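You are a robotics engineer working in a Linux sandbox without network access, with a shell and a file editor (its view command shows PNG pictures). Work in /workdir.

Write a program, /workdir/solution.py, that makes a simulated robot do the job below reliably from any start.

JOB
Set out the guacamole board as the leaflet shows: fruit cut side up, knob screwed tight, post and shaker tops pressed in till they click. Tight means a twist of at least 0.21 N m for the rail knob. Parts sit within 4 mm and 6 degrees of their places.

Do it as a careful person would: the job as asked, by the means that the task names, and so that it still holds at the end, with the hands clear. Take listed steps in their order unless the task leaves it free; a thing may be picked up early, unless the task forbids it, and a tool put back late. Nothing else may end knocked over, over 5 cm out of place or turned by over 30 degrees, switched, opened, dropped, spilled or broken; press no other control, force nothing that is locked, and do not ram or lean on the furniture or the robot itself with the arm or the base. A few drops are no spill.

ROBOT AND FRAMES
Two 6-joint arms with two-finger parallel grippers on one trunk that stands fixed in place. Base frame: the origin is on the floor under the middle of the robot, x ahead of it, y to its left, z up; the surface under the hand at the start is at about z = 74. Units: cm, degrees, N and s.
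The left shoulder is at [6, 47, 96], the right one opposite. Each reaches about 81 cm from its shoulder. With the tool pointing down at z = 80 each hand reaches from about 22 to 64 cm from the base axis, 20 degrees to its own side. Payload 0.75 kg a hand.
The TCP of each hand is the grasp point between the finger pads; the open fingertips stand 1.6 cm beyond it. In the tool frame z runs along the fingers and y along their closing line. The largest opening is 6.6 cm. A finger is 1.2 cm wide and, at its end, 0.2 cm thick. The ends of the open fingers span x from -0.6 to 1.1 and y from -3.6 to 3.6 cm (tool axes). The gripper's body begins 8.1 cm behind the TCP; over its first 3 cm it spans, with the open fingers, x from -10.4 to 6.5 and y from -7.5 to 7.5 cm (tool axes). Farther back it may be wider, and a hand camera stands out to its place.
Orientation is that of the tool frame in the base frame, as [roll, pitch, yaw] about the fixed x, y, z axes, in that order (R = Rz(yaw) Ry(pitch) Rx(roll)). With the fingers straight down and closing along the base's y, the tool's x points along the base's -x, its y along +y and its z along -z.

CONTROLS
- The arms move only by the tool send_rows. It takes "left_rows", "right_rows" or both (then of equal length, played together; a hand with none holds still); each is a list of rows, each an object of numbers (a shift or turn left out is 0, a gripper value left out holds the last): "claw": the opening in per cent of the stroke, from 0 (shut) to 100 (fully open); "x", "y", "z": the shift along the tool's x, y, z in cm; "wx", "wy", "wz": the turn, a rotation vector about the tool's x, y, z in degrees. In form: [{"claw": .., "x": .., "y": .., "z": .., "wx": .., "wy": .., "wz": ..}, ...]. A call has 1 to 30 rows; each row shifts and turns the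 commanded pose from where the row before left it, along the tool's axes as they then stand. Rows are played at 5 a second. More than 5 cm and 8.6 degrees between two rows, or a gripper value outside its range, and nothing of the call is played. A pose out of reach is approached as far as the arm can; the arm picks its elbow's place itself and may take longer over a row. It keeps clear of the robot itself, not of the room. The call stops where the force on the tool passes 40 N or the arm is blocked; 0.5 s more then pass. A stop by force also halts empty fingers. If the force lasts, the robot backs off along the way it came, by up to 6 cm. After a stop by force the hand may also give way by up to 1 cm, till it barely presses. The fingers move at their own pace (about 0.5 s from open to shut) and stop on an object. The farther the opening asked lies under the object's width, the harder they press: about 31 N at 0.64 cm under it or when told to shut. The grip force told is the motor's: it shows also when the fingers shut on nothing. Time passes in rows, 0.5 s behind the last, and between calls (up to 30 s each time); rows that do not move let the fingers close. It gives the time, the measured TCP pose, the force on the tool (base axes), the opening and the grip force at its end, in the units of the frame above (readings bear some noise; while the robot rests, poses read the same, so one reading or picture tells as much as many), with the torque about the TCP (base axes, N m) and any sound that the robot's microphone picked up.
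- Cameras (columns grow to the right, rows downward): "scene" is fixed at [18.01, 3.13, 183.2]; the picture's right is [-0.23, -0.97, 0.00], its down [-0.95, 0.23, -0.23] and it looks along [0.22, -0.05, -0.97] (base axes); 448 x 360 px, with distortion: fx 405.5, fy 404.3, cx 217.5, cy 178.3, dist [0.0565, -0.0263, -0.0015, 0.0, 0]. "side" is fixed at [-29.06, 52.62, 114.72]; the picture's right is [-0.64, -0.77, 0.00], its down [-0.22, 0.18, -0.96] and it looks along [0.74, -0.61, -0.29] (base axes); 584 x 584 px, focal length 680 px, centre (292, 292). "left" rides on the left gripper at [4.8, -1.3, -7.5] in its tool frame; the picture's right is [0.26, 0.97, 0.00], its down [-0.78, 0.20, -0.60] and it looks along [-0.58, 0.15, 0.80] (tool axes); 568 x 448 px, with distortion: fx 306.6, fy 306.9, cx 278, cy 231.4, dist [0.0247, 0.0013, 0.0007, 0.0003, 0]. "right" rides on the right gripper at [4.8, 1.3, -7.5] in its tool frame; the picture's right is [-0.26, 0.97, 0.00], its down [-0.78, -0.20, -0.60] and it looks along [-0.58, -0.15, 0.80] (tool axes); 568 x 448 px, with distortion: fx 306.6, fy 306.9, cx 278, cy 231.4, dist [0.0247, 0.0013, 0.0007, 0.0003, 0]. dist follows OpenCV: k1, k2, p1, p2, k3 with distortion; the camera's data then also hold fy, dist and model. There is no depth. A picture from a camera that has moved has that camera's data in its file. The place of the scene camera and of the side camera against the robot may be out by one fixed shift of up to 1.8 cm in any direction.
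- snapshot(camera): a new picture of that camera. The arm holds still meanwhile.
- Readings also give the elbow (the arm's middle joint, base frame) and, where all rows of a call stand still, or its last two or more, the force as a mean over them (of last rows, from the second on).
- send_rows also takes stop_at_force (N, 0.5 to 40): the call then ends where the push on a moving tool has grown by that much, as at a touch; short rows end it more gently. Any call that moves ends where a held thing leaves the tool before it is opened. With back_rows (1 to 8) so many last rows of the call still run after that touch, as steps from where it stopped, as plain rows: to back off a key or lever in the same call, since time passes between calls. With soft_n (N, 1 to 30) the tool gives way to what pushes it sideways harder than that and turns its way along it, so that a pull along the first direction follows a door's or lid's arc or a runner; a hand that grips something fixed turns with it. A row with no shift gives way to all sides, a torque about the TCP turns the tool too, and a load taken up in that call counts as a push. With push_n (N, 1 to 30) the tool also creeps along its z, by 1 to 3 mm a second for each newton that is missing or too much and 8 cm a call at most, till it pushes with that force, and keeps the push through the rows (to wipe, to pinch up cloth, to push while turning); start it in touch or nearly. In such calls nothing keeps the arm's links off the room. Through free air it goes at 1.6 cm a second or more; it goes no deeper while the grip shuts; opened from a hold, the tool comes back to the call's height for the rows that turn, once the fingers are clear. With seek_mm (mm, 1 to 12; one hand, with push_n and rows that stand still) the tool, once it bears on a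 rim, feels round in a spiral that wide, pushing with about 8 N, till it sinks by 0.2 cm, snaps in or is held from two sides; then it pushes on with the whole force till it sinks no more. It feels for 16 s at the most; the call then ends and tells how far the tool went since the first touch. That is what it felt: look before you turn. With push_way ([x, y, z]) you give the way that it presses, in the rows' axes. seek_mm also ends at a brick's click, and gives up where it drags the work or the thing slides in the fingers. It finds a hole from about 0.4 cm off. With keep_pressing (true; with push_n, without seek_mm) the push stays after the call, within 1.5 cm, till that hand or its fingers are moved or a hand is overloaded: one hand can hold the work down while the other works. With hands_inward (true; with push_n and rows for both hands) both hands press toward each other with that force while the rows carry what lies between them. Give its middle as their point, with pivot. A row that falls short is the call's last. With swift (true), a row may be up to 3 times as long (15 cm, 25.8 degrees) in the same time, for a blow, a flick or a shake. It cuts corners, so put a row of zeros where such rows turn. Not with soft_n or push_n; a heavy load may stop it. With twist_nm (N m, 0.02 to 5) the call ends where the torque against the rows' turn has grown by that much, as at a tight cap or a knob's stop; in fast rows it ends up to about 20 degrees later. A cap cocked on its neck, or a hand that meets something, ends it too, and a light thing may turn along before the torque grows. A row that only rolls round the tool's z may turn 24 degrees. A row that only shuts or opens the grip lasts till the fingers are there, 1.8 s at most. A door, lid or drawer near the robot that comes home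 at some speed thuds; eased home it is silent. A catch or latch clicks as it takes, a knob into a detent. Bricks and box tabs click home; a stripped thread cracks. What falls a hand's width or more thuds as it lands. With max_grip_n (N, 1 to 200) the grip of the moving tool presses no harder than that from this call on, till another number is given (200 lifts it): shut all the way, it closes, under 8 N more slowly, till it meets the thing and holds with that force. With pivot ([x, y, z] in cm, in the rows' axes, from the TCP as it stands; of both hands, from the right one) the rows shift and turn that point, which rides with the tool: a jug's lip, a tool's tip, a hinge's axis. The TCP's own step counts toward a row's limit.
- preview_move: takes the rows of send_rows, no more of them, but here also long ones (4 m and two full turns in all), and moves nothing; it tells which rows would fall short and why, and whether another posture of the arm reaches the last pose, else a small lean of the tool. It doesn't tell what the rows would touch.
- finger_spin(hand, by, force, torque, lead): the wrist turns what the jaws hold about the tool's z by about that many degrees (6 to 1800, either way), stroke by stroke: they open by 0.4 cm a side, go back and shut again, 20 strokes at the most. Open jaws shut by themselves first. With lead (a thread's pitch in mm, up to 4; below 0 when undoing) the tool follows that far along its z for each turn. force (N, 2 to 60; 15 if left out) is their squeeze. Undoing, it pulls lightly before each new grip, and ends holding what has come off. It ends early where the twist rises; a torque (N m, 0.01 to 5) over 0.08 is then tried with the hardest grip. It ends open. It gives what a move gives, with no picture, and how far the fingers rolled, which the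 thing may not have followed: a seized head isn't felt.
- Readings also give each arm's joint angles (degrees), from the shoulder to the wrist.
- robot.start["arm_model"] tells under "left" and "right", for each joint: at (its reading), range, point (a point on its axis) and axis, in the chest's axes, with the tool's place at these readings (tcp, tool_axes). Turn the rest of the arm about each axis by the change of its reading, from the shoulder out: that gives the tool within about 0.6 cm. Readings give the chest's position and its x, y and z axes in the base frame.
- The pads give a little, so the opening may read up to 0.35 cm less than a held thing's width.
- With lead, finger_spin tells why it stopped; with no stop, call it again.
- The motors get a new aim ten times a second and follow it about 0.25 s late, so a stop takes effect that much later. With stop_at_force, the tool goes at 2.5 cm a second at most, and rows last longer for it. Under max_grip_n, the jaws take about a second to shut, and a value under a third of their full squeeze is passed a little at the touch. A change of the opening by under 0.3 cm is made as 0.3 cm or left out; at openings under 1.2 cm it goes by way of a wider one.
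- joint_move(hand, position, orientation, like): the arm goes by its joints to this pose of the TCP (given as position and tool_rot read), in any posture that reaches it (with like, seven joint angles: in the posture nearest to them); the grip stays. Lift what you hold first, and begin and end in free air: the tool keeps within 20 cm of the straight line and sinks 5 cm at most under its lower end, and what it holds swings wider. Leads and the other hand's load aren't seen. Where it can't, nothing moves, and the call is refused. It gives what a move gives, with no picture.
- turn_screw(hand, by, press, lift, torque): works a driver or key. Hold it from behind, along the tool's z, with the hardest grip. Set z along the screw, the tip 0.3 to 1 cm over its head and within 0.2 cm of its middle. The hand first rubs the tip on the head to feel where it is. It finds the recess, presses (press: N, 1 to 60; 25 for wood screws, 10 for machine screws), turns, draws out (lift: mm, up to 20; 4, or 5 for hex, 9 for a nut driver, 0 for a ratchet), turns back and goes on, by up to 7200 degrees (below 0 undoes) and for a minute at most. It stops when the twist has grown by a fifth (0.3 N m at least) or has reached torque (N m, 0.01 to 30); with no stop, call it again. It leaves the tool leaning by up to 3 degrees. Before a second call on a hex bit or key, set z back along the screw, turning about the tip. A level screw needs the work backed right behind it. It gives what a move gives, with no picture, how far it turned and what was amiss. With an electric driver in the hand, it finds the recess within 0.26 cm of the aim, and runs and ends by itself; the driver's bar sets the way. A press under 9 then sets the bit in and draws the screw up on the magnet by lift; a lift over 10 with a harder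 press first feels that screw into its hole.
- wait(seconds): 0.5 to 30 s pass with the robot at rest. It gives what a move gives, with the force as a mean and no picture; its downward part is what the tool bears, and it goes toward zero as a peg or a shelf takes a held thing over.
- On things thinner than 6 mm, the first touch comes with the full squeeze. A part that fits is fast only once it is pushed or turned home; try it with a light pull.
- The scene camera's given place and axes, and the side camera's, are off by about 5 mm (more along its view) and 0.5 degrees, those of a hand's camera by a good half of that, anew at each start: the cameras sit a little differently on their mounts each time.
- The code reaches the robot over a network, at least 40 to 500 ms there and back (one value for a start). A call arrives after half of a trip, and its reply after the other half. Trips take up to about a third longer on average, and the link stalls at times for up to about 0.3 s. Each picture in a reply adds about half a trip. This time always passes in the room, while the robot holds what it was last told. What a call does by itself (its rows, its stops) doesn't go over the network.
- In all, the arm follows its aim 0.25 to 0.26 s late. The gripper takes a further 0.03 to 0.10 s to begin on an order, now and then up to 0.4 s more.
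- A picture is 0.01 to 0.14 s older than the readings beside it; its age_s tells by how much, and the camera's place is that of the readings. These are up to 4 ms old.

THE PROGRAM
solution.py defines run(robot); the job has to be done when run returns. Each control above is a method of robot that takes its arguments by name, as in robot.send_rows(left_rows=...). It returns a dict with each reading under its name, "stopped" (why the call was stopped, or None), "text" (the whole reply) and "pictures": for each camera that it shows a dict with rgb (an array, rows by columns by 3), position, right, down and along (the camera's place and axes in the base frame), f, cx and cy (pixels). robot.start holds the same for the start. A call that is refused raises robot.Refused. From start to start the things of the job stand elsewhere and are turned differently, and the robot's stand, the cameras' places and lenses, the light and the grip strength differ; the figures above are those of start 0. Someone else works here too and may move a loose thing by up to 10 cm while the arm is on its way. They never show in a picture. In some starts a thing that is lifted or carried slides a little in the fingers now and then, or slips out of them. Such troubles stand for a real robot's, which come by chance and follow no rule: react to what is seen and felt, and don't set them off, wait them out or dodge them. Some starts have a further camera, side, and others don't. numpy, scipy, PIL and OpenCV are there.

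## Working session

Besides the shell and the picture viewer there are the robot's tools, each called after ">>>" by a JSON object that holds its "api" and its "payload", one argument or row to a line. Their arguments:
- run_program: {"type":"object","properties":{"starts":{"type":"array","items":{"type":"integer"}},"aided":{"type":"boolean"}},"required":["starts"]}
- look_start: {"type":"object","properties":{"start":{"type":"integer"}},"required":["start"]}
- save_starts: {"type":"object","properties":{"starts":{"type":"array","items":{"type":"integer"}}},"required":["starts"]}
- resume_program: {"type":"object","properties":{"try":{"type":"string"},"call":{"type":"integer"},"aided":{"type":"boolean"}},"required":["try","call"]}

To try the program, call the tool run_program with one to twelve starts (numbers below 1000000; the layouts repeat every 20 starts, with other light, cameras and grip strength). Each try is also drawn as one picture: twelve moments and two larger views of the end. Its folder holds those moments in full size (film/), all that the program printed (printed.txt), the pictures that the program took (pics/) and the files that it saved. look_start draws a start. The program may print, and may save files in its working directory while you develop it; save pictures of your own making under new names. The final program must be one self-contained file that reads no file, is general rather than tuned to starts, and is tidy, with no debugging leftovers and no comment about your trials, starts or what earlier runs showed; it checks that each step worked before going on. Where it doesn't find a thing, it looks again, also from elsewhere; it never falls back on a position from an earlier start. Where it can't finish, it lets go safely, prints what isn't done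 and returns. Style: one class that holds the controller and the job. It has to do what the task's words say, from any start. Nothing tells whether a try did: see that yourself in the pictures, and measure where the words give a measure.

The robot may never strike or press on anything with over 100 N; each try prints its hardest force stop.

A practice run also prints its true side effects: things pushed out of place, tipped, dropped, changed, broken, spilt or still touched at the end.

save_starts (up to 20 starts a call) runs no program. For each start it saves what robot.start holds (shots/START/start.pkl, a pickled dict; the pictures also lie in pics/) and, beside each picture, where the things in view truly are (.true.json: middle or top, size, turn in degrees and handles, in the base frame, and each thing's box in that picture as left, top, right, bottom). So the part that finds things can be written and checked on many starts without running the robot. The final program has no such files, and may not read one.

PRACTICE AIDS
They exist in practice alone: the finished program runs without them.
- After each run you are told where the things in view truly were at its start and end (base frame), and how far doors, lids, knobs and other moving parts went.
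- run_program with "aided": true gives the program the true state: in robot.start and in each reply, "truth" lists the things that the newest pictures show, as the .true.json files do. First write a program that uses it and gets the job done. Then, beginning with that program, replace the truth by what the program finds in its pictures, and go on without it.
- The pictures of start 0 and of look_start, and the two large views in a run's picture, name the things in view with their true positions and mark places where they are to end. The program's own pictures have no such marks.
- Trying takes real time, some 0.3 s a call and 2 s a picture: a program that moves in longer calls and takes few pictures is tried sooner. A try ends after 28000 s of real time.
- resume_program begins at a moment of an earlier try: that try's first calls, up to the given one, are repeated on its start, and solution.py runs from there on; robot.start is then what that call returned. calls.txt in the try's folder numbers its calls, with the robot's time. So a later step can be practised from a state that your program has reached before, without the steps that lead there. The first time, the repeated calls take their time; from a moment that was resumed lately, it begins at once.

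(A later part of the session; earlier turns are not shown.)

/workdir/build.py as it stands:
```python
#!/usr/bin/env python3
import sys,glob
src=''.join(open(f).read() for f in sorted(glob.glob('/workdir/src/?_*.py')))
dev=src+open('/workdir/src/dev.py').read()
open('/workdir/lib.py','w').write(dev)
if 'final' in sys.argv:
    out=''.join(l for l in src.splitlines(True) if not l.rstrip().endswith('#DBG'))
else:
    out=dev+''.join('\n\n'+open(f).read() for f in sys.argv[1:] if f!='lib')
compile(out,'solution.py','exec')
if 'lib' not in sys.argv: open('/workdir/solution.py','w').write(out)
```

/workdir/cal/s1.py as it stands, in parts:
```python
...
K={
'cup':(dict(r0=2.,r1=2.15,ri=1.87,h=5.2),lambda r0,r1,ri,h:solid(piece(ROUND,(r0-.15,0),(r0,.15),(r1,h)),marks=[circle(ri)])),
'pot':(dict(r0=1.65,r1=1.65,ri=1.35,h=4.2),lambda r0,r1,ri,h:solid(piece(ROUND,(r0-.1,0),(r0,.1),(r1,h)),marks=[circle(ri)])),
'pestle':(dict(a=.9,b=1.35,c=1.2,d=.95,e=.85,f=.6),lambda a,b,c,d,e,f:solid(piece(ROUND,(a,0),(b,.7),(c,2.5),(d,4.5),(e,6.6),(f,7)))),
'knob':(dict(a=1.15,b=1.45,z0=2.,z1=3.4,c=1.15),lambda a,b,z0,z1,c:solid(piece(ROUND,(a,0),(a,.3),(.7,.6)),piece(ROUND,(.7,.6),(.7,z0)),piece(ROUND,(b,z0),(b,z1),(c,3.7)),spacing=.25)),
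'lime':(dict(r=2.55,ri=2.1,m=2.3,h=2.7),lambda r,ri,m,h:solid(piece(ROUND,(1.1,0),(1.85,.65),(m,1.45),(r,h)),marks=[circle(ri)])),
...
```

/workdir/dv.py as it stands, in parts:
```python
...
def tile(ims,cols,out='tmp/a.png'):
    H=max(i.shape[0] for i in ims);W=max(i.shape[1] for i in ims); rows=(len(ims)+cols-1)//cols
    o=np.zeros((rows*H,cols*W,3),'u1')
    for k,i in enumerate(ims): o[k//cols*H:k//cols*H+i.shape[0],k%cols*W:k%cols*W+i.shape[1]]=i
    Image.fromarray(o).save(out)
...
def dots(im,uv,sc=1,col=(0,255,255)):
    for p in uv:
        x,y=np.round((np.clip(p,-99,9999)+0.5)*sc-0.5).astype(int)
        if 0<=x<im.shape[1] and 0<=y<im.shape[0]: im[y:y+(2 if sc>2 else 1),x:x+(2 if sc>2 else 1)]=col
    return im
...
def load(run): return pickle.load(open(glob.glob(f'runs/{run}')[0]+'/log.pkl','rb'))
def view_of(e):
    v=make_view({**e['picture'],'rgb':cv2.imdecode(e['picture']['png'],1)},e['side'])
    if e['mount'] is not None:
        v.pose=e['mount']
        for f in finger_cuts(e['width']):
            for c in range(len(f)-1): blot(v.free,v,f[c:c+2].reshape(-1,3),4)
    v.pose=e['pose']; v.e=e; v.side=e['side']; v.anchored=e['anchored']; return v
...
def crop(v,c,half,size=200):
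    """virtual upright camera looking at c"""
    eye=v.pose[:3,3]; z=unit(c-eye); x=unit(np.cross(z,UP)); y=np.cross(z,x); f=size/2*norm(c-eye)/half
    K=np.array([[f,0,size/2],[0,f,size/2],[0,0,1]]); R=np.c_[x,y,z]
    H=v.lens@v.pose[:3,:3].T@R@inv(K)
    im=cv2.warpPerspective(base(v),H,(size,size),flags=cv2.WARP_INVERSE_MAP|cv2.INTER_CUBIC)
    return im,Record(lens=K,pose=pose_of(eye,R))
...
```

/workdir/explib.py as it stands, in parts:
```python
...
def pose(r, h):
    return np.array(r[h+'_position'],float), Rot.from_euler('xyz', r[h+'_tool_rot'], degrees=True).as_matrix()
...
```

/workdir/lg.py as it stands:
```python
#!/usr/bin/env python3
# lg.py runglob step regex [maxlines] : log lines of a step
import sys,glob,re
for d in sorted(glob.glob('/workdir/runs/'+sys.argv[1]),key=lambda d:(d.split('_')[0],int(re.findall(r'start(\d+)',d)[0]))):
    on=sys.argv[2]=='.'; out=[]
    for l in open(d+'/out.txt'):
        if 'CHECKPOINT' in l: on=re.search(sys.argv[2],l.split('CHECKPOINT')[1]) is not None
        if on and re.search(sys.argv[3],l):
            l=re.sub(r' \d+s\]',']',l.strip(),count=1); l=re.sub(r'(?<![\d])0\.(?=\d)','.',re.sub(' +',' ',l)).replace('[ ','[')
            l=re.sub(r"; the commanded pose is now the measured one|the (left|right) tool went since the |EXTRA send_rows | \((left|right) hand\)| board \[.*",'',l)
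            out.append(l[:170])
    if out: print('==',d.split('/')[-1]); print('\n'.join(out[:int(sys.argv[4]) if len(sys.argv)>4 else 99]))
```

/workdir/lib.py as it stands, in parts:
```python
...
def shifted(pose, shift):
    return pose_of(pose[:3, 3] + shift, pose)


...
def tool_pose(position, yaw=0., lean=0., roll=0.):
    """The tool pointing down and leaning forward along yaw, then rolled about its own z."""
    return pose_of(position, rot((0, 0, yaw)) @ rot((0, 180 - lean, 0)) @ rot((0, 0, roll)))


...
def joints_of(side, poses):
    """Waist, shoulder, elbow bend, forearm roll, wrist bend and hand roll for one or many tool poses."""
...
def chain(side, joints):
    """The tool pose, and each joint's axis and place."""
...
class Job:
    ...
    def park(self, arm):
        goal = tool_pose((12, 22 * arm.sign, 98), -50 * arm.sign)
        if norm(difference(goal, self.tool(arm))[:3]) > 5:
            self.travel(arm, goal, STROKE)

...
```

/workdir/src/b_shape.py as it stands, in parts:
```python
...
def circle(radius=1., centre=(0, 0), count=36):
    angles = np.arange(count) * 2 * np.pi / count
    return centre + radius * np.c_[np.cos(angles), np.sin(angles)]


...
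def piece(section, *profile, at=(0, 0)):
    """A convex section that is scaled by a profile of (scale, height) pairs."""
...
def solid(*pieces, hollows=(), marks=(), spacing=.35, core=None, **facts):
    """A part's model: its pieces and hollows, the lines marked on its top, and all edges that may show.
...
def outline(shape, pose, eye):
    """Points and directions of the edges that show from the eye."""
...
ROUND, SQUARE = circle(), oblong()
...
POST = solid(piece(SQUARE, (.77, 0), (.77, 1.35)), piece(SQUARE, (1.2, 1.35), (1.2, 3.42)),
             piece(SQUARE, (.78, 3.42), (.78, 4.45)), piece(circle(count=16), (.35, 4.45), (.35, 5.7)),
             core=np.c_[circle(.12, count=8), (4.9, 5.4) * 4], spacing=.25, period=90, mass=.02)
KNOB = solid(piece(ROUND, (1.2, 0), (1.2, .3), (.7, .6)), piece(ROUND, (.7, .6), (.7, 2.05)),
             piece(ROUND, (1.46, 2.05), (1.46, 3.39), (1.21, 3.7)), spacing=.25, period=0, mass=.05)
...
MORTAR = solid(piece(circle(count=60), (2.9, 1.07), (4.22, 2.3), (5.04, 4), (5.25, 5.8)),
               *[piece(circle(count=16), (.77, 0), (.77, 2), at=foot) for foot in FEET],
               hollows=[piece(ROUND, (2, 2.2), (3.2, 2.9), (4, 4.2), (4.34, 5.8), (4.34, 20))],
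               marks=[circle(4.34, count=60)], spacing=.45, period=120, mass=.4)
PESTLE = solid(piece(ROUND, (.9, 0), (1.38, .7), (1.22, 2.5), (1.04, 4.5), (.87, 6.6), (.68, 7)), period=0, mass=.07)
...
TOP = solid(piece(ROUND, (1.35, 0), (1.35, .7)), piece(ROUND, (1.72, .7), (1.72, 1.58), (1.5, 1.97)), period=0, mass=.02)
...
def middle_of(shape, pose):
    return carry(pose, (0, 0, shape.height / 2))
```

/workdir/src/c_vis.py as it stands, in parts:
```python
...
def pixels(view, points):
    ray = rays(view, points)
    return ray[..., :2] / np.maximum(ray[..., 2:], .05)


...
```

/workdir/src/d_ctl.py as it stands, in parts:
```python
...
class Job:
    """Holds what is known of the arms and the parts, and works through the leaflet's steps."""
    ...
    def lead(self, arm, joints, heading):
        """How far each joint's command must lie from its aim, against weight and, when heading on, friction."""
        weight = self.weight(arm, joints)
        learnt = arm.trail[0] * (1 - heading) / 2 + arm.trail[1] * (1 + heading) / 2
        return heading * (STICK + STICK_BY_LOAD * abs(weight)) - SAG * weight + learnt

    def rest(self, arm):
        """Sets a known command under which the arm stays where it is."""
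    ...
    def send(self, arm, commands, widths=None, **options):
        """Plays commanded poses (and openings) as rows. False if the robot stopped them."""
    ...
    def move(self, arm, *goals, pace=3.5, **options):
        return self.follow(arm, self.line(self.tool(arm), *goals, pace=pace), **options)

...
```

View /workdir/tmp/a.png

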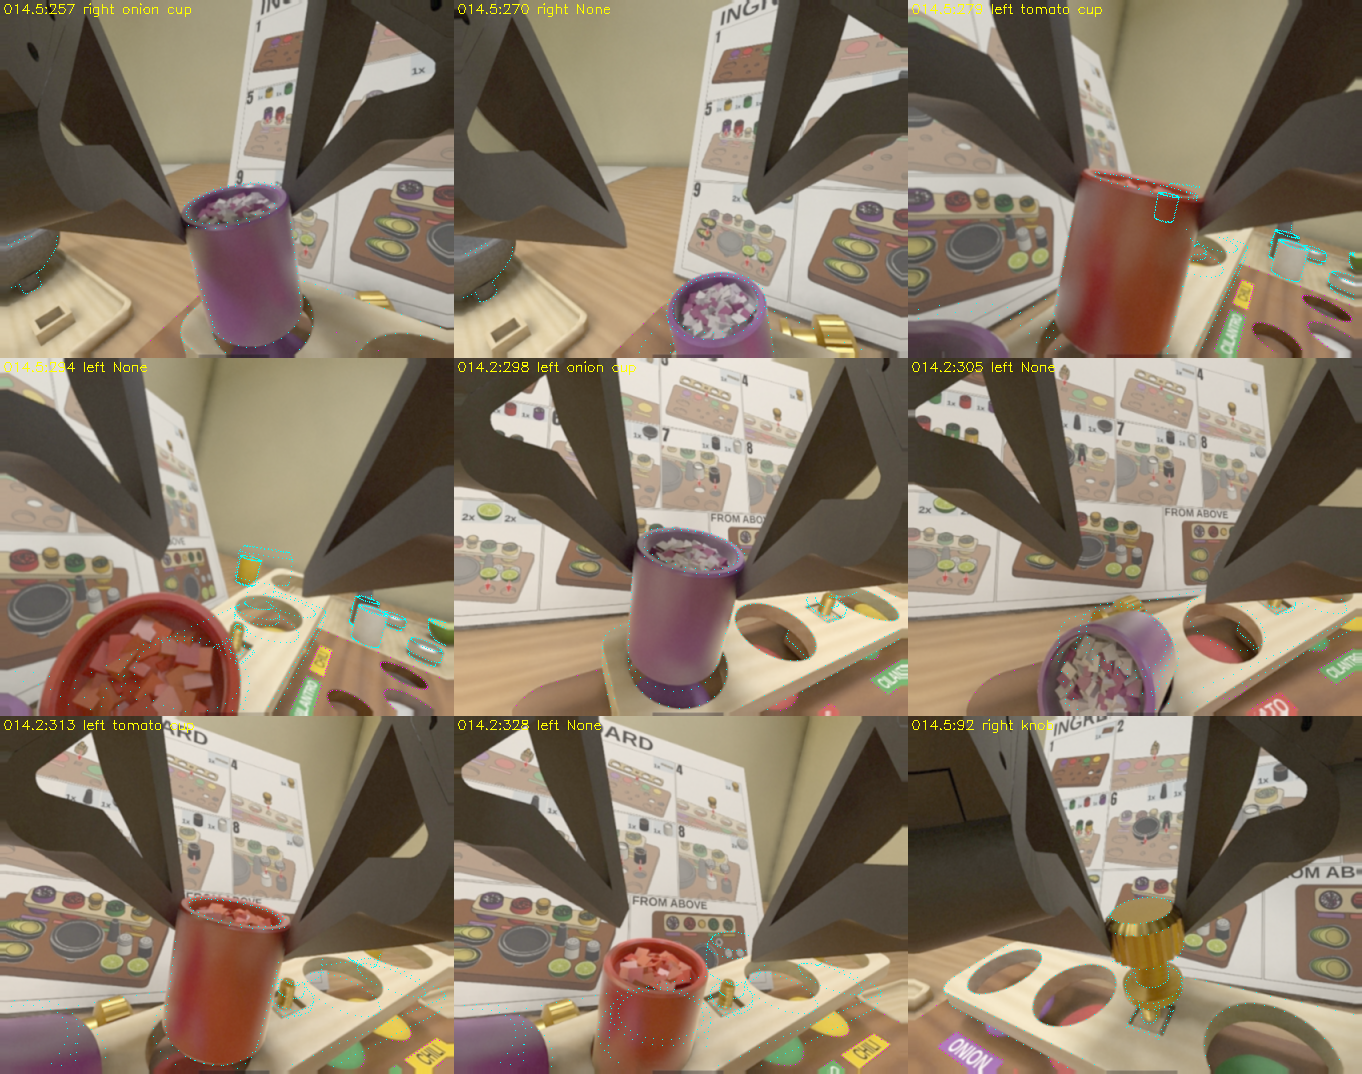

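```bash
cd /workdir && for s in mortar pestle pot top; do ./lg.py '014_start[015]*' $s 'LEG|feet|yaw |search|entered|EXTRA|down|SET.*True|TRUTH' | cut -c1-120 | grep -v == | awk '{printf "%s%s", ($0 ~ /LEG/ ? "\n":" "), $0}' | sed 's/\[[0-9]*\] //g; s/ True//g; s/stone //g'; echo; done; cat cal/s1.py | head -70
```

```text
 feet [.62, .62, .63, .61, .61, .63, .63, .61, .62, .61, .6, .62] TRUTH mortar [5.45 39.51 .95] foot -2.75 yaw -53.00 tilt 6 yaw 67.95
LEG mortar left lean 19.74 search mortar [(.42, .68), (.42, .77), (.4, .67)] [55.72 30.78 74.84] feet [.52, .54, .56, .57, .54, .53, .54, .55, .54, .54, .52, .52] TRUTH mortar [5.45 39.51 .95] foot -2.75 yaw -53.00 tilt 6 yaw 55.26
LEG mortar left lean 19.74 search mortar [(.44, .76), (.44, .77), (.43, .75)] [55.92 31.23 74.65] down [.47 -.53 1.33 -.81 -.18 .54] SET mortar .55 [-.12 -.71 .97 -2.74 2.35 2.06] TRUTH mortar [-3.96 -1.13 2.85] foot -.05 yaw 257.00 tilt 0 feet [.64, .62, .62, .62, .61, .63, .63, .62, .64, .64, .63, .64] TRUTH mortar [7.98 42.71 1.05] foot -1.85 yaw 202.00 tilt 0 yaw 75.93
LEG mortar left lean 4.94 down [-.11 -.47 .83 .03 -.34 -.36] SET mortar .73 [-.25 -.26 .98 .68 -.09 -.32] TRUTH mortar [-4.16 -.58 2.85] foot -.05 yaw 135.00 tilt 0 feet [.62, .62, .63, .63, .65, .64, .66, .63, .65, .63, .64, .61] TRUTH mortar [1.56 40.06 1.05] foot -1.85 yaw -16.00 tilt 0 yaw 104.22
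LEG mortar left lean 19.74 down [.66 -.11 .93 -.83 -.24 .61] SET mortar .54 [.94 .4 .57 3.8 .91 .31] TRUTH mortar [-2.9 -.13 2.85] foot -.05 yaw -7.00 tilt 0 feet [.67, .67, .65, .65, .69, .7, .69, .69, .7, .69, .65, .67] TRUTH mortar [7.7 36.15 1.05] foot -1.85 yaw -9.00 tilt 0 yaw -15.42
LEG mortar left lean 29.59 down [-.04 .1 .46 .84 .37 -.31] SET mortar .37 [-.23 .42 .56 2.76 -.27 -.94] TRUTH mortar [-4.32 -.01 1.85] foot -1.05 yaw 241.00 tilt 0

LEG pestle right lean .00 down [.53 -.29 .88 -.37 .32 -2.32] SET pestle .45 [-.67 .54 -.32 -1.96 1.97 -1.22] TRUTH pestle [3.04 -7. 1.15] foot -.45 yaw -36.00 tilt 94
LEG pestle right lean .00 down [-.27 .1 1.1 -.64 .83 -.25] SET pestle .23 [.65 .18 .15 2.73 -5.42 -.13] TRUTH pestle [.63 -5.97 2.65] foot -1.15 yaw -28.00 tilt 24
LEG pestle right lean .00 down [.41 .25 1.91 .17 -.38 .46] SET pestle .36 [.7 .41 1.95 -.41 -4.9 .43] TRUTH pestle [1.32 -9.12 1.15] foot -.85 yaw 85.00 tilt 94
LEG pestle right lean .00 down [.34 .25 1.75 .24 -.02 -.26] SET pestle .29 [-.92 .44 .02 2.68 10.76 -.43] TRUTH pestle [-1.24 -7.02 1.15] foot -.85 yaw 9.00 tilt 94

LEG salt pot right lean .00 down [.14 -.11 .76 -.54 -.32 .19] SET salt pot .51 [-.19 .09 -.98 8.19 1.26 .2 ] TRUTH salt pot [-2.44 -10.39 1.55] foot -1.35 yaw 220.00 tilt 29
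LEG pepper pot right lean .00 down [-.03 -.37 .52 -1.24 .59 .27] SET pepper pot .69 [.27 .26 -.33 12.91 -4.42 .13] TRUTH pepper pot [-2.37 -15.39 1.45] foot -1.15 yaw 152.00 tilt 20
LEG salt pot right lean 5.00 down [-.14 -.17 .13 -.95 .41 .86] SET salt pot .81 [-.13 -.15 .35 .47 -.05 .86] TRUTH salt pot [-2.29 -9.95 1.05] foot -1.05 yaw 47.00 tilt 0
LEG pepper pot right lean .00 down [.02 -.04 .7 -1.57 .81 .61] SET pepper pot .40 [-1.06 -1.52 -.33 -18.63 11.07 1.07] TRUTH pepper pot [-2.41 -15.36 1.55] foot -1.15 yaw 52.00 tilt 25
LEG salt pot right lean .00 down [-.15 -.09 .08 -.85 1.09 .41] SET salt pot .88 [-.11 -.12 .27 .2 -.23 .26] TRUTH salt pot [-2.32 -10.01 1.05] foot -1.05 yaw 45.00 tilt 0
LEG pepper pot right lean .00 down [.14 .12 .95 -.35 .33 -.03] SET pepper pot .31 [-.18 -.63 .99 -14.25 9.49 .17] TRUTH pepper pot [-2.5 -15.44 1.55] foot -1.05 yaw 60.00 tilt 27
LEG salt pot right lean .00 down [-.12 -.09 .19 -.63 .68 -.17] SET salt pot .86 [-.14 -.17 .31 -0. .1 -.23] TRUTH salt pot [-2.32 -10.03 1.05] foot -1.05 yaw 115.00 tilt 0
LEG pepper pot right lean .00 down [-.13 -.08 .03 -.54 1.09 .15] SET pepper pot .59 [-.28 -.26 -.78 -2.04 1.97 .17] TRUTH pepper pot [-2.37 -15.05 1.05] foot -1.05 yaw 225.00 tilt 0

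LEG shaker top right lean .00 entered [.14 .27 .7 .12 1.99 .91] {'first touch': [.08, -.02, -.57], 'stopped in row 2': 'it sank and bears again, or is held from two sides'} down [.3 .32 .14 .63 1.42 .83] SET shaker top .69 [.21 -.01 .14 -2.09 -3.7 .25]
LEG shaker top right lean .00 entered [-.06 -.03 .44 -.24 .52 -.23] {'first touch': [.07, .08, -.15], 'heard': 'snap', 'stopped in row 2': 'it sank and bears again, or is held from t down [.03 .08 .17 -.06 .64 -.34] SET shaker top .61 [.29 .14 -.05 1.15 -3.96 -.66]
LEG shaker top right lean .00 entered [.04 .01 .63 -.32 .26 .47] {'first touch': [-.06, .16, -.33], 'heard': 'snap', 'stopped in row 2': 'it sank and bears again, or is held from  down [.16 .36 -.08 1.02 -.21 .66] SET shaker top .81 [0. -.05 .26 1.2 .17 .85]
LEG shaker top right lean -5.00 entered [-.17 -.2 .34 -.35 1.13 .3 ] {'first touch': [.11, .1, -.26], 'heard': 'snap', 'stopped in row 2': 'it sank and bears again, or is held from tw down [-.02 -.1 .01 -.44 1.16 .2 ] SET shaker top .67 [.08 .01 .18 1.01 -1.3 .24]
LEG shaker top right lean .00 entered [-.08 .04 .53 -.67 1.39 1.32] {'first touch': [.0, -.02, -.33], 'heard': 'snap', 'stopped in row 2': 'it sank and bears again, or is held from t down [.04 .11 -.11 .14 1.28 1.1 ] SET shaker top .81 [.1 -.1 -.03 -2.6 -1.81 .61]
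LEG shaker top right lean .00 entered [.51 .53 1.5 .04 -.05 .34] {'first touch': [.45, .46, -1.05], 'stopped in row 2': 'it sank and bears again, or is held from two sides'} down [1.02 1.09 .46 1.42 -1.36 .31] SET shaker top .19 [.75 1.24 .51 .3 -3.69 .83]
LEG shaker top right lean .00 entered [-0. .02 .61 -.24 .46 1.31] {'first touch': [-.03, .0, -.45], 'heard': 'snap', 'stopped in row 2': 'it sank and bears again, or is held from t down [.16 .11 -.28 -.15 -.19 .94] SET shaker top .77 [.01 .08 -.12 3.33 .6 1.32]
LEG shaker top right lean .00 entered [.04 .23 .77 .19 .33 -.49] {'first touch': [-.28, -.3, -.75], 'stopped in row 2': 'it sank and bears again, or is held from two sides'} down [-.21 -.05 0. -.58 -.59 -0. ] SET shaker top .60 [.07 .1 .21 5.22 -11.13 .85]
from dv import *
from scipy.spatial import cKDTree
def pear(a,b,t,f,g):
    x,y=circle(count=48).T
    return np.c_[a*x*(1-t*y+f*y*y+g*y**3),b*y]
K={
'cup':(dict(r0=2.,r1=2.15,ri=1.87,h=5.2),lambda r0,r1,ri,h:solid(piece(ROUND,(r0-.15,0),(r0,.15),(r1,h)),marks=[circle(ri)])),
'pot':(dict(r0=1.65,r1=1.65,ri=1.35,h=4.2),lambda r0,r1,ri,h:solid(piece(ROUND,(r0-.1,0),(r0,.1),(r1,h)),marks=[circle(ri)])),
'pestle':(dict(a=.9,b=1.35,c=1.2,d=.95,e=.85,f=.6),lambda a,b,c,d,e,f:solid(piece(ROUND,(a,0),(b,.7),(c,2.5),(d,4.5),(e,6.6),(f,7)))),
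'knob':(dict(a=1.15,b=1.45,z0=2.,z1=3.4,c=1.15),lambda a,b,z0,z1,c:solid(piece(ROUND,(a,0),(a,.3),(.7,.6)),piece(ROUND,(.7,.6),(.7,z0)),piece(ROUND,(b,z0),(b,z1),(c,3.7)),spacing=.25)),
'lime':(dict(r=2.55,ri=2.1,m=2.3,h=2.7),lambda r,ri,m,h:solid(piece(ROUND,(1.1,0),(1.85,.65),(m,1.45),(r,h)),marks=[circle(ri)])),
'avocado':(dict(a=2.65,b=3.95,t=.3,f=.1,g=0.,p=1.55,py=-1.,h=2.7),lambda a,b,t,f,g,p,py,h:solid(piece(pear(a,b,t,f,g),(.42,0),(.72,.65),(.9,1.45),(1,h)),marks=[circle(p,(0,py),28)],spacing=.45)),
'mortar':(dict(a=3.,z0=1.,b=4.2,c=4.95,r=5.2,ri=4.3,fr=.85,h=5.8),lambda a,z0,b,c,r,ri,fr,h:solid(piece(circle(count=60),(a,z0),(b,2.3),(c,4),(r,h)),*[piece(circle(count=16),(fr,0),(fr,2),at=f) for f in FEET],marks=[circle(ri,count=60)],spacing=.45)),
'post':(dict(a=.77,b=1.2,c=.77,r=.35,z0=1.4,z1=3.4,z2=4.5),lambda a,b,c,r,z0,z1,z2:solid(piece(SQUARE,(a,0),(a,z0)),piece(SQUARE,(b,z0),(b,z1)),piece(SQUARE,(c,z1),(c,z2)),piece(circle(count=16),(r,z2),(r,5.7)),spacing=.25)),
'rail':(dict(a=2.9,b=14.,c=1.3,r=2.25,y1=4.73,y2=10.95,s=.82,h=1.2),lambda a,b,c,r,y1,y2,s,h:solid(piece(oblong(a,b,corner=c),(1,0),(1,h)),marks=[circle(r,(0,y)) for y in (y1,-y1,y2,-y2)]+[oblong(s,s)],spacing=.6)),
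}
def gather():
    D={k:[] for k in K}
    for L in range(0,20,2):
        V,T,B=layout(L)
        for t in T:
            k=t['name'].split()[-1]
            if k not in K or t['tilt']>1: continue
            c=np.array(t['centre']); z=TRAY if t['foot_top_z'][0]>74.25 else TABLE
            yaw=t['yaw']+(-90 if k=='avocado' else 90)
            W=[v for v in V[:14] if visible(v,c,1.5) and norm(v.pose[:3,3]-c)<(45 if k=='mortar' else 33)]
            if len(W)>1: D[k].append([level((*c[:2],z),yaw),W,L])
    return D
def bundle(k,inst,rounds=4,prior=.15):
    P,mk=K[k]; names=list(P); x0=np.array([P[n] for n in names]); x=x0.copy()
    sym=k in('cup','pot','pestle','knob','lime','top')
    for it in range(rounds):
        S=mk(*x); Sp=[mk(*(x+.002*e)) for e in np.eye(len(x))]; H=np.eye(len(x))/prior**2*30; g=H@(x0-x); Q=[];C=[]
        for I in inst:
            pose,W=I[:2]; c=carry(pose,(0,0,S.height/2))
            f=fit(lambda p,e:outline(S,p,e),pose,[(v,v.free) for v in W],[.4,.4,.03,.1,.1,.01 if sym else 4],c,(4,3,2,2)); Q.append(f.quality); C.append(np.r_[f.change[:3]@pose[:3,:3],f.change[5]]); I[3:]=[f.pose]
            for v in W:
                eye=v.pose[:3,3]; pts,ways=outline(S,f.pose,eye); at,n=trace(v,pts,ways); o,d=nearest_edges(v,at,n,2.5); d=d*(sample(v.free,at,0)>0)
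                J=[]
                for s in Sp:
                    p2,w2=outline(s,f.pose,eye); dd,i=cKDTree(p2).query(pts); J.append(np.where(dd<.02,((pixels(v,p2[i])-at)*n).sum(1)/.002,0))
                J=np.array(J).T; w=d/(1+(o/1.5)**2)**2
                A=n.T*w@n+np.eye(2)*8; Bm=n.T*w@J
                H+=J.T*w@J-Bm.T@inv(A)@Bm; g+=J.T*w@o-Bm.T@inv(A)@(n.T*w@o)
        x=x+np.linalg.solve(H,g)
    print(k,len(inst),dict(zip(names,x.round(2).tolist())),'q',np.percentile(Q,[0,50]),'off',np.mean(C,0),np.std(C,0))
    return mk(*x)
if __name__=='__main__':
    D=gather(); ims=[]
    for k in sys.argv[1:] or K:
        S=bundle(k,D[k])
        for j,I in enumerate(D[k][:4]):
            c=carry(I[3],(0,0,S.height/2)); v=min(I[1],key=lambda v:unit(v.pose[:3,3]-c)[2] if j%2 else norm(v.pose[:3,3]-c))
            im,w=crop(v,c,np.hypot(S.radius,S.height/2)*1.1,200); ims.append(dots(im,pixels(w,outline(S,I[3],v.pose[:3,3])[0])))
    tile(ims,8)
```

```bash
cd /workdir && cat > exp_j.py <<'E'
def _main(robot):
    j=Job(robot); k=int(_os.getcwd().split('start')[-1]); a=j.right; j.errors[:3]=50,-8,0
    for b in j.arms: j.rest(b)
    j.park(j.left)
    goal=[tool_pose((47,-18,88),30,0),tool_pose((55,-12,88),0,25)][k%2]
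    D=[]
    def go(tag,cmds):
        j.send(a,[chain('right',c)[0] for c in cmds]); D.append((tag,np.array(cmds),joints_of('right',a.read),np.array(j.reading['right_joint angles']),np.array(j.reading['right_contact_force'])))
    def fresh():
        j.move(a,shifted(goal,np.r_[rng.normal(size=2)*3,4])); j.move(a,goal); c=joints_of('right',a.command); D.append(('fresh',c[None],joints_of('right',a.read),np.array(j.reading['right_joint angles']),np.zeros(3))); return c
    def centre():
        q=joints_of('right',a.read); return q+j.lead(a,q,np.zeros(6))
    rng=np.random.default_rng(k); E=np.eye(6); mode=k//2
    if mode==0:   # slow ramps, one joint at a time, from centred
        for jt,st in ((2,.2),(0,.08),(4,.12),(1,.25)):
            fresh(); c=centre(); go('centre',[c])
            for s in [1]*9+[-1]*14:
                c=c+s*st*E[jt]; go(f'ramp{jt}',[c])
    if mode==1:   # shoulder alone, with or without centring
        for n in range(16):
            c=fresh()
            if n%2: c=centre(); go('centre',[c])
            q=joints_of('right',a.read); c[1]=(q+j.lead(a,q,E[1]))[1]
            go(f'lower{n%2}',[c+s*E[1] for s in (.3,.6,.9)]); go('stay',[c+.9*E[1]]*3)
    if mode==2:   # dither
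        for n in range(10):
            fresh(); aim=joints_of('right',goal); c=aim+j.lead(a,aim,np.zeros(6)); amp=j.lead(a,aim,np.ones(6))-j.lead(a,aim,np.zeros(6))+np.array([.05,0,0,.2,.2,.1])
            for _ in range(3):
                go('dither',[c+amp*s for s in (1.5,-1.35,1.2,-1.05,.9,-.7,.4,0)]); c=c+(aim-joints_of('right',a.read))
    _pk.dump(D,open('j.pkl','wb'))
E
./build.py exp_j.py; cat > cal/s3.py <<'E'
import sys; sys.path.insert(0,'cal')
from s1 import *
K['post']=(dict(a=.77,c=.77,r=.35,z0=1.05,z1=3.35,z2=4.5,h=5.7),lambda a,c,r,z0,z1,z2,h:solid(piece(SQUARE,(a,0),(a,z0)),piece(SQUARE,(1.2,z0),(1.2,z1)),piece(SQUARE,(c,z1),(c,z2)),piece(circle(count=16),(r,z2),(r,h)),spacing=.25))
def held(name,runs):
    out=[]
    for r in runs:
        for e in load(r)['views']:
            if e['held'] and name in e['held']:
                t=min([t for t in e['things'] if t['name']==e['held'] and t['pose'] is not None],key=lambda t:norm(t['pose'][:3,3]-e['pose'][:3,3]-10*e['pose'][:3,2])); out.append((t['pose'],e,r))
    return out
if __name__=='__main__':
    runs=[d[5:] for d in glob.glob('runs/01[34]_*')]; ims=[]
    for name,S in (('post',POST),('knob',KNOB),('pestle',PESTLE),('mortar',MORTAR),('top',TOP)):
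        H=held(name,runs); H.sort(key=lambda h:-h[1]['pose'][2,2])
        for p,e,r in (H[:4]*4)[:4]:
            v=view_of(e); c=middle_of(S,p); im,w=crop(v,c,np.hypot(S.radius,S.height/2)*1.15,300); ims.append(dots(im,pixels(w,outline(S,p,v.pose[:3,3])[0])))
    tile(ims,4)
E
./py cal/s3.py
```

```text
(no output)
```

>>> {"api": "run_program", "payload": {
  "starts": [0,1,2,3,4,5],
  "aided": true
}}

```text
start 0: the program ran to its end; ended at 98 s after 107 calls; force stops 0; side effects: none; picture: runs/015_start0/film.png
truly, at the start (base frame, cm): guacamole board middle [49.4, -8.3, 75.2], turned -92.0 degrees; cup rail middle [30.2, -8.5, 74.6], turned -90.0 degrees; onion cup middle [54.7, -35.2, 77.1], turned -90.0 degrees; tomato cup middle [45.8, 17.9, 77.1], turned -90.0 degrees; cilantro cup middle [38.2, 18.0, 77.1], turned -90.0 degrees; chili cup middle [57.0, -44.7, 77.1], turned -139.0 degrees; stone mortar middle [56.2, 31.0, 77.3], turned -145.0 degrees; stone pestle middle [47.2, -47.2, 78.0], turned -90.0 degrees; halved avocado middle [39.1, 27.9, 75.9], turned 90.0 degrees; halved lime middle [37.8, -33.3, 75.8], turned 3.0 degrees; halved avocado middle [31.7, 28.0, 75.9], turned 90.0 degrees; halved lime middle [33.8, -44.6, 75.8], turned -90.0 degrees; salt pot middle [48.6, -33.4, 76.6], turned 65.0 degrees; pepper pot middle [49.3, -40.2, 76.6], turned 6.0 degrees; rail post middle [62.0, 14.9, 76.9], turned 73.0 degrees; rail knob middle [29.6, 19.8, 76.3], turned -124.0 degrees
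truly, at the end (base frame, cm): guacamole board middle [49.4, -8.3, 75.2], turned -92.0 degrees; cup rail middle [30.2, -8.5, 74.6], turned -90.0 degrees; onion cup middle [54.7, -35.2, 77.1], turned -90.0 degrees; tomato cup middle [45.8, 17.9, 77.1], turned -90.0 degrees; cilantro cup middle [38.2, 18.0, 77.1], turned -90.0 degrees; chili cup middle [57.0, -44.7, 77.1], turned -139.0 degrees; stone mortar middle [56.2, 31.0, 77.3], turned -145.0 degrees; stone pestle middle [47.2, -47.2, 78.0], turned -90.0 degrees; halved avocado middle [39.1, 27.9, 75.9], turned 90.0 degrees; halved lime middle [37.8, -33.3, 75.8], turned 3.0 degrees; halved avocado middle [31.7, 28.0, 75.9], turned 90.0 degrees; halved lime middle [33.8, -44.6, 75.8], turned -90.0 degrees; salt pot middle [48.6, -33.4, 76.6], turned 65.0 degrees; pepper pot middle [49.3, -40.2, 76.6], turned 6.0 degrees; rail post middle [62.0, 14.9, 76.9], turned 73.0 degrees; rail knob middle [29.6, 19.8, 76.3], turned -124.0 degrees

start 1: the program ran to its end; ended at 95 s after 107 calls; force stops 0; side effects: none; picture: runs/015_start1/film.png
truly, at the start (base frame, cm): guacamole board middle [42.9, -4.0, 75.2], turned -86.0 degrees; cup rail middle [24.6, -5.0, 74.6], turned -90.0 degrees; onion cup middle [49.7, -30.2, 77.1], turned -90.0 degrees; tomato cup middle [42.7, 23.5, 77.1], turned -96.0 degrees; cilantro cup middle [34.6, 25.4, 77.1], turned -91.0 degrees; chili cup middle [62.0, -31.3, 76.6], turned -15.0 degrees; stone mortar middle [47.5, 39.2, 77.4], turned 116.0 degrees; stone pestle middle [42.2, -42.2, 78.0], turned -90.0 degrees; halved avocado middle [35.6, 35.3, 75.9], turned 89.0 degrees; halved lime middle [28.8, -30.8, 75.8], turned -90.0 degrees;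 halved avocado middle [28.2, 35.5, 75.9], turned 89.0 degrees; halved lime middle [28.5, -43.7, 75.8], turned 78.0 degrees; salt pot middle [42.4, -29.4, 76.6], turned -90.0 degrees; pepper pot middle [42.4, -35.8, 76.6], turned -90.0 degrees; rail post middle [51.3, 28.3, 77.4], turned 131.0 degrees; rail knob middle [26.4, 24.4, 76.3], turned 114.0 degrees
truly, at the end (base frame, cm): guacamole board middle [42.9, -4.0, 75.2], turned -86.0 degrees; cup rail middle [24.6, -5.0, 74.6], turned -90.0 degrees; onion cup middle [49.7, -30.2, 77.1], turned -90.0 degrees; tomato cup middle [42.7, 23.5, 77.1], turned -96.0 degrees; cilantro cup middle [34.6, 25.4, 77.1], turned -91.0 degrees; chili cup middle [62.0, -31.3, 76.6], turned -15.0 degrees; stone mortar middle [47.5, 39.2, 77.4], turned 116.0 degrees; stone pestle middle [42.2, -42.2, 78.0], turned -90.0 degrees; halved avocado middle [35.6, 35.3, 75.9], turned 89.0 degrees; halved lime middle [28.8, -30.8, 75.8], turned -90.0 degrees; halved avocado middle [28.2, 35.5, 75.9], turned 89.0 degrees; halved lime middle [28.5, -43.7, 75.8], turned 78.0 degrees; salt pot middle [42.4, -29.4, 76.6], turned -90.0 degrees; pepper pot middle [42.4, -35.8, 76.6], turned -90.0 degrees; rail post middle [51.3, 28.3, 77.4], turned 131.0 degrees; rail knob middle [26.4, 24.4, 76.3], turned 114.0 degrees

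start 2: the program ran to its end; ended at 117 s after 75 calls; force stops 0; side effects: none; picture: runs/015_start2/film.png
truly, at the start (base frame, cm): guacamole board middle [54.5, -4.1, 75.2], turned -89.0 degrees; cup rail middle [35.4, -5.2, 74.6], turned -99.0 degrees; onion cup middle [58.9, -30.4, 77.1], turned -92.0 degrees; tomato cup middle [52.4, 23.0, 77.1], turned -70.0 degrees; cilantro cup middle [45.1, 23.8, 77.1], turned -86.0 degrees; chili cup middle [73.2, -31.6, 76.6], turned 10.0 degrees; stone mortar middle [63.5, 38.7, 77.3], turned 92.0 degrees; stone pestle middle [51.1, -42.2, 78.0], turned -92.0 degrees; halved avocado middle [45.1, 33.8, 75.9], turned 94.0 degrees; halved lime middle [38.0, -30.4, 75.8], turned -92.0 degrees; halved avocado middle [37.8, 33.2, 75.9], turned 94.0 degrees; halved lime middle [34.8, -40.8, 75.9], turned 160.0 degrees; salt pot middle [51.7, -34.5, 76.6], turned -137.0 degrees; pepper pot middle [44.3, -36.8, 76.6], turned 132.0 degrees; rail post middle [60.4, 22.2, 77.4], turned 32.0 degrees; rail knob middle [35.7, 20.4, 76.3], turned -117.0 degrees
truly, at the end (base frame, cm): guacamole board middle [54.5, -4.1, 75.2], turned -89.0 degrees; cup rail middle [35.4, -5.2, 74.6], turned -99.0 degrees; onion cup middle [58.9, -30.4, 77.1], turned -92.0 degrees; tomato cup middle [52.4, 23.0, 77.1], turned -70.0 degrees; cilantro cup middle [45.1, 23.8, 77.1], turned -86.0 degrees; chili cup middle [73.2, -31.6, 76.6], turned 10.0 degrees; stone mortar middle [63.5, 38.7, 77.3], turned 92.0 degrees; stone pestle middle [51.1, -42.2, 78.0], turned -92.0 degrees; halved avocado middle [45.1, 33.8, 75.9], turned 94.0 degrees; halved lime middle [38.0, -30.4, 75.8], turned -92.0 degrees; halved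 avocado middle [37.8, 33.2, 75.9], turned 94.0 degrees; halved lime middle [34.8, -40.8, 75.9], turned 160.0 degrees; salt pot middle [51.7, -34.5, 76.6], turned -137.0 degrees; pepper pot middle [44.3, -36.8, 76.6], turned 132.0 degrees; rail post middle [60.4, 22.2, 77.4], turned 32.0 degrees; rail knob middle [35.7, 20.4, 76.3], turned -117.0 degrees

start 3: the program ran to its end; ended at 98 s after 75 calls; force stops 0; side effects: none; picture: runs/015_start3/film.png
truly, at the start (base frame, cm): guacamole board middle [48.1, -4.8, 75.2], turned -89.0 degrees; cup rail middle [30.8, -4.9, 74.6], turned -90.0 degrees; onion cup middle [65.5, -39.6, 76.6], turned 0.0 degrees; tomato cup middle [47.4, 22.8, 77.1], turned -88.0 degrees; cilantro cup middle [39.8, 22.5, 77.1], turned -88.0 degrees; chili cup middle [65.1, -31.1, 76.6], turned -157.0 degrees; stone mortar middle [51.2, 32.6, 77.4], turned -88.0 degrees; stone pestle middle [47.2, -42.2, 78.0], turned -90.0 degrees; halved avocado middle [40.2, 32.5, 75.9], turned 92.0 degrees; halved lime middle [33.8, -30.8, 75.8], turned -90.0 degrees; halved avocado middle [32.8, 32.2, 75.9], turned 92.0 degrees; halved lime middle [31.6, -38.5, 75.8], turned -2.0 degrees; salt pot middle [47.4, -29.4, 76.6], turned -90.0 degrees; pepper pot middle [47.4, -35.8, 76.6], turned -90.0 degrees; rail post middle [63.1, 29.4, 75.2], turned -102.0 degrees; rail knob middle [31.4, 23.0, 76.3], turned 165.0 degrees
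truly, at the end (base frame, cm): guacamole board middle [48.1, -4.8, 75.2], turned -89.0 degrees; cup rail middle [30.8, -4.9, 74.6], turned -90.0 degrees; onion cup middle [65.5, -39.6, 76.6], turned 0.0 degrees; tomato cup middle [47.4, 22.8, 77.1], turned -88.0 degrees; cilantro cup middle [39.8, 22.5, 77.1], turned -88.0 degrees; chili cup middle [65.1, -31.1, 76.6], turned -157.0 degrees; stone mortar middle [51.2, 32.6, 77.4], turned -88.0 degrees; stone pestle middle [47.2, -42.2, 78.0], turned -90.0 degrees; halved avocado middle [40.2, 32.5, 75.9], turned 92.0 degrees; halved lime middle [33.8, -30.8, 75.8], turned -90.0 degrees; halved avocado middle [32.8, 32.2, 75.9], turned 92.0 degrees; halved lime middle [31.6, -38.5, 75.8], turned -2.0 degrees; salt pot middle [47.4, -29.4, 76.6], turned -90.0 degrees; pepper pot middle [47.4, -35.8, 76.6], turned -90.0 degrees; rail post middle [63.1, 29.4, 75.2], turned -102.0 degrees; rail knob middle [31.4, 23.0, 76.3], turned 165.0 degrees

start 4: the program ran to its end; ended at 98 s after 53 calls; force stops 0; side effects: none; picture: runs/015_start4/film.png
truly, at the start (base frame, cm): guacamole board middle [48.6, -7.7, 75.2], turned -86.0 degrees; cup rail middle [29.7, -1.1, 74.6], turned -87.0 degrees; onion cup middle [64.4, -32.5, 76.6], turned -155.0 degrees; tomato cup middle [46.9, 21.4, 77.1], turned -87.0 degrees; cilantro cup middle [41.1, 18.8, 77.1], turned -93.0 degrees; chili cup middle [53.9, -42.8, 77.1], turned -115.0 degrees; stone mortar middle [59.5, 35.8, 77.1], turned 8.0 degrees; stone pestle middle [46.3, -46.2, 78.0], turned -88.0 degrees; halved avocado middle [39.6, 31.0, 75.9], turned 93.0 degrees; halved lime middle [32.6, -35.2, 75.8], turned -88.0 degrees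; halved avocado middle [32.2, 30.6, 75.9], turned 93.0 degrees; halved lime middle [32.8, -44.0, 75.8], turned -88.0 degrees; salt pot middle [46.1, -33.4, 76.6], turned -88.0 degrees; pepper pot middle [46.3, -39.8, 76.6], turned -88.0 degrees; rail post middle [56.0, 19.9, 77.4], turned -49.0 degrees; rail knob middle [32.1, 20.6, 76.3], turned -87.0 degrees
truly, at the end (base frame, cm): guacamole board middle [48.6, -7.7, 75.2], turned -86.0 degrees; cup rail middle [29.7, -1.1, 74.6], turned -87.0 degrees; onion cup middle [64.4, -32.5, 76.6], turned -155.0 degrees; tomato cup middle [46.9, 21.4, 77.1], turned -87.0 degrees; cilantro cup middle [41.1, 18.8, 77.1], turned -93.0 degrees; chili cup middle [53.9, -42.8, 77.1], turned -115.0 degrees; stone mortar middle [59.5, 35.8, 77.1], turned 8.0 degrees; stone pestle middle [46.3, -46.2, 78.0], turned -88.0 degrees; halved avocado middle [39.6, 31.0, 75.9], turned 93.0 degrees; halved lime middle [32.6, -35.2, 75.8], turned -88.0 degrees; halved avocado middle [32.2, 30.6, 75.9], turned 93.0 degrees; halved lime middle [32.8, -44.0, 75.8], turned -88.0 degrees; salt pot middle [46.1, -33.4, 76.6], turned -88.0 degrees; pepper pot middle [46.3, -39.8, 76.6], turned -88.0 degrees; rail post middle [56.0, 19.9, 77.4], turned -49.0 degrees; rail knob middle [32.1, 20.6, 76.3], turned -87.0 degrees

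start 5: the program ran to its end; ended at 108 s after 53 calls; force stops 0; side effects: none; picture: runs/015_start5/film.png
truly, at the start (base frame, cm): guacamole board middle [49.1, -9.0, 75.2], turned -95.0 degrees; cup rail middle [29.7, -12.2, 74.6], turned -92.0 degrees; onion cup middle [55.4, -32.5, 77.1], turned 44.0 degrees; tomato cup middle [46.4, 19.4, 77.1], turned -93.0 degrees; cilantro cup middle [38.8, 19.9, 77.1], turned -93.0 degrees; chili cup middle [68.3, -44.8, 76.6], turned -9.0 degrees; stone mortar middle [53.9, 30.8, 77.4], turned -111.0 degrees; stone pestle middle [47.2, -47.2, 78.0], turned -90.0 degrees; halved avocado middle [40.2, 29.7, 75.9], turned 87.0 degrees; halved lime middle [32.4, -34.3, 75.8], turned 149.0 degrees; halved avocado middle [32.8, 30.2, 75.9], turned 87.0 degrees; halved lime middle [35.3, -46.6, 75.8], turned 164.0 degrees; salt pot middle [47.4, -34.4, 76.6], turned -90.0 degrees; pepper pot middle [47.4, -40.8, 76.6], turned -90.0 degrees; rail post middle [55.9, 19.1, 77.4], turned 94.0 degrees; rail knob middle [31.3, 18.7, 76.3], turned -27.0 degrees
truly, at the end (base frame, cm): guacamole board middle [49.1, -9.0, 75.2], turned -95.0 degrees; cup rail middle [29.7, -12.2, 74.6], turned -92.0 degrees; onion cup middle [55.4, -32.5, 77.1], turned 44.0 degrees; tomato cup middle [46.4, 19.4, 77.1], turned -93.0 degrees; cilantro cup middle [38.8, 19.9, 77.1], turned -93.0 degrees; chili cup middle [68.3, -44.8, 76.6], turned -9.0 degrees; stone mortar middle [53.9, 30.8, 77.4], turned -111.0 degrees; stone pestle middle [47.2, -47.2, 78.0], turned -90.0 degrees; halved avocado middle [40.2, 29.7, 75.9], turned 87.0 degrees; halved lime middle [32.4, -34.3, 75.8], turned 149.0 degrees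; halved avocado middle [32.8, 30.2, 75.9], turned 87.0 degrees; halved lime middle [35.3, -46.6, 75.8], turned 164.0 degrees; salt pot middle [47.4, -34.4, 76.6], turned -90.0 degrees; pepper pot middle [47.4, -40.8, 76.6], turned -90.0 degrees; rail post middle [55.9, 19.1, 77.4], turned 94.0 degrees; rail knob middle [31.3, 18.7, 76.3], turned -27.0 degrees
```

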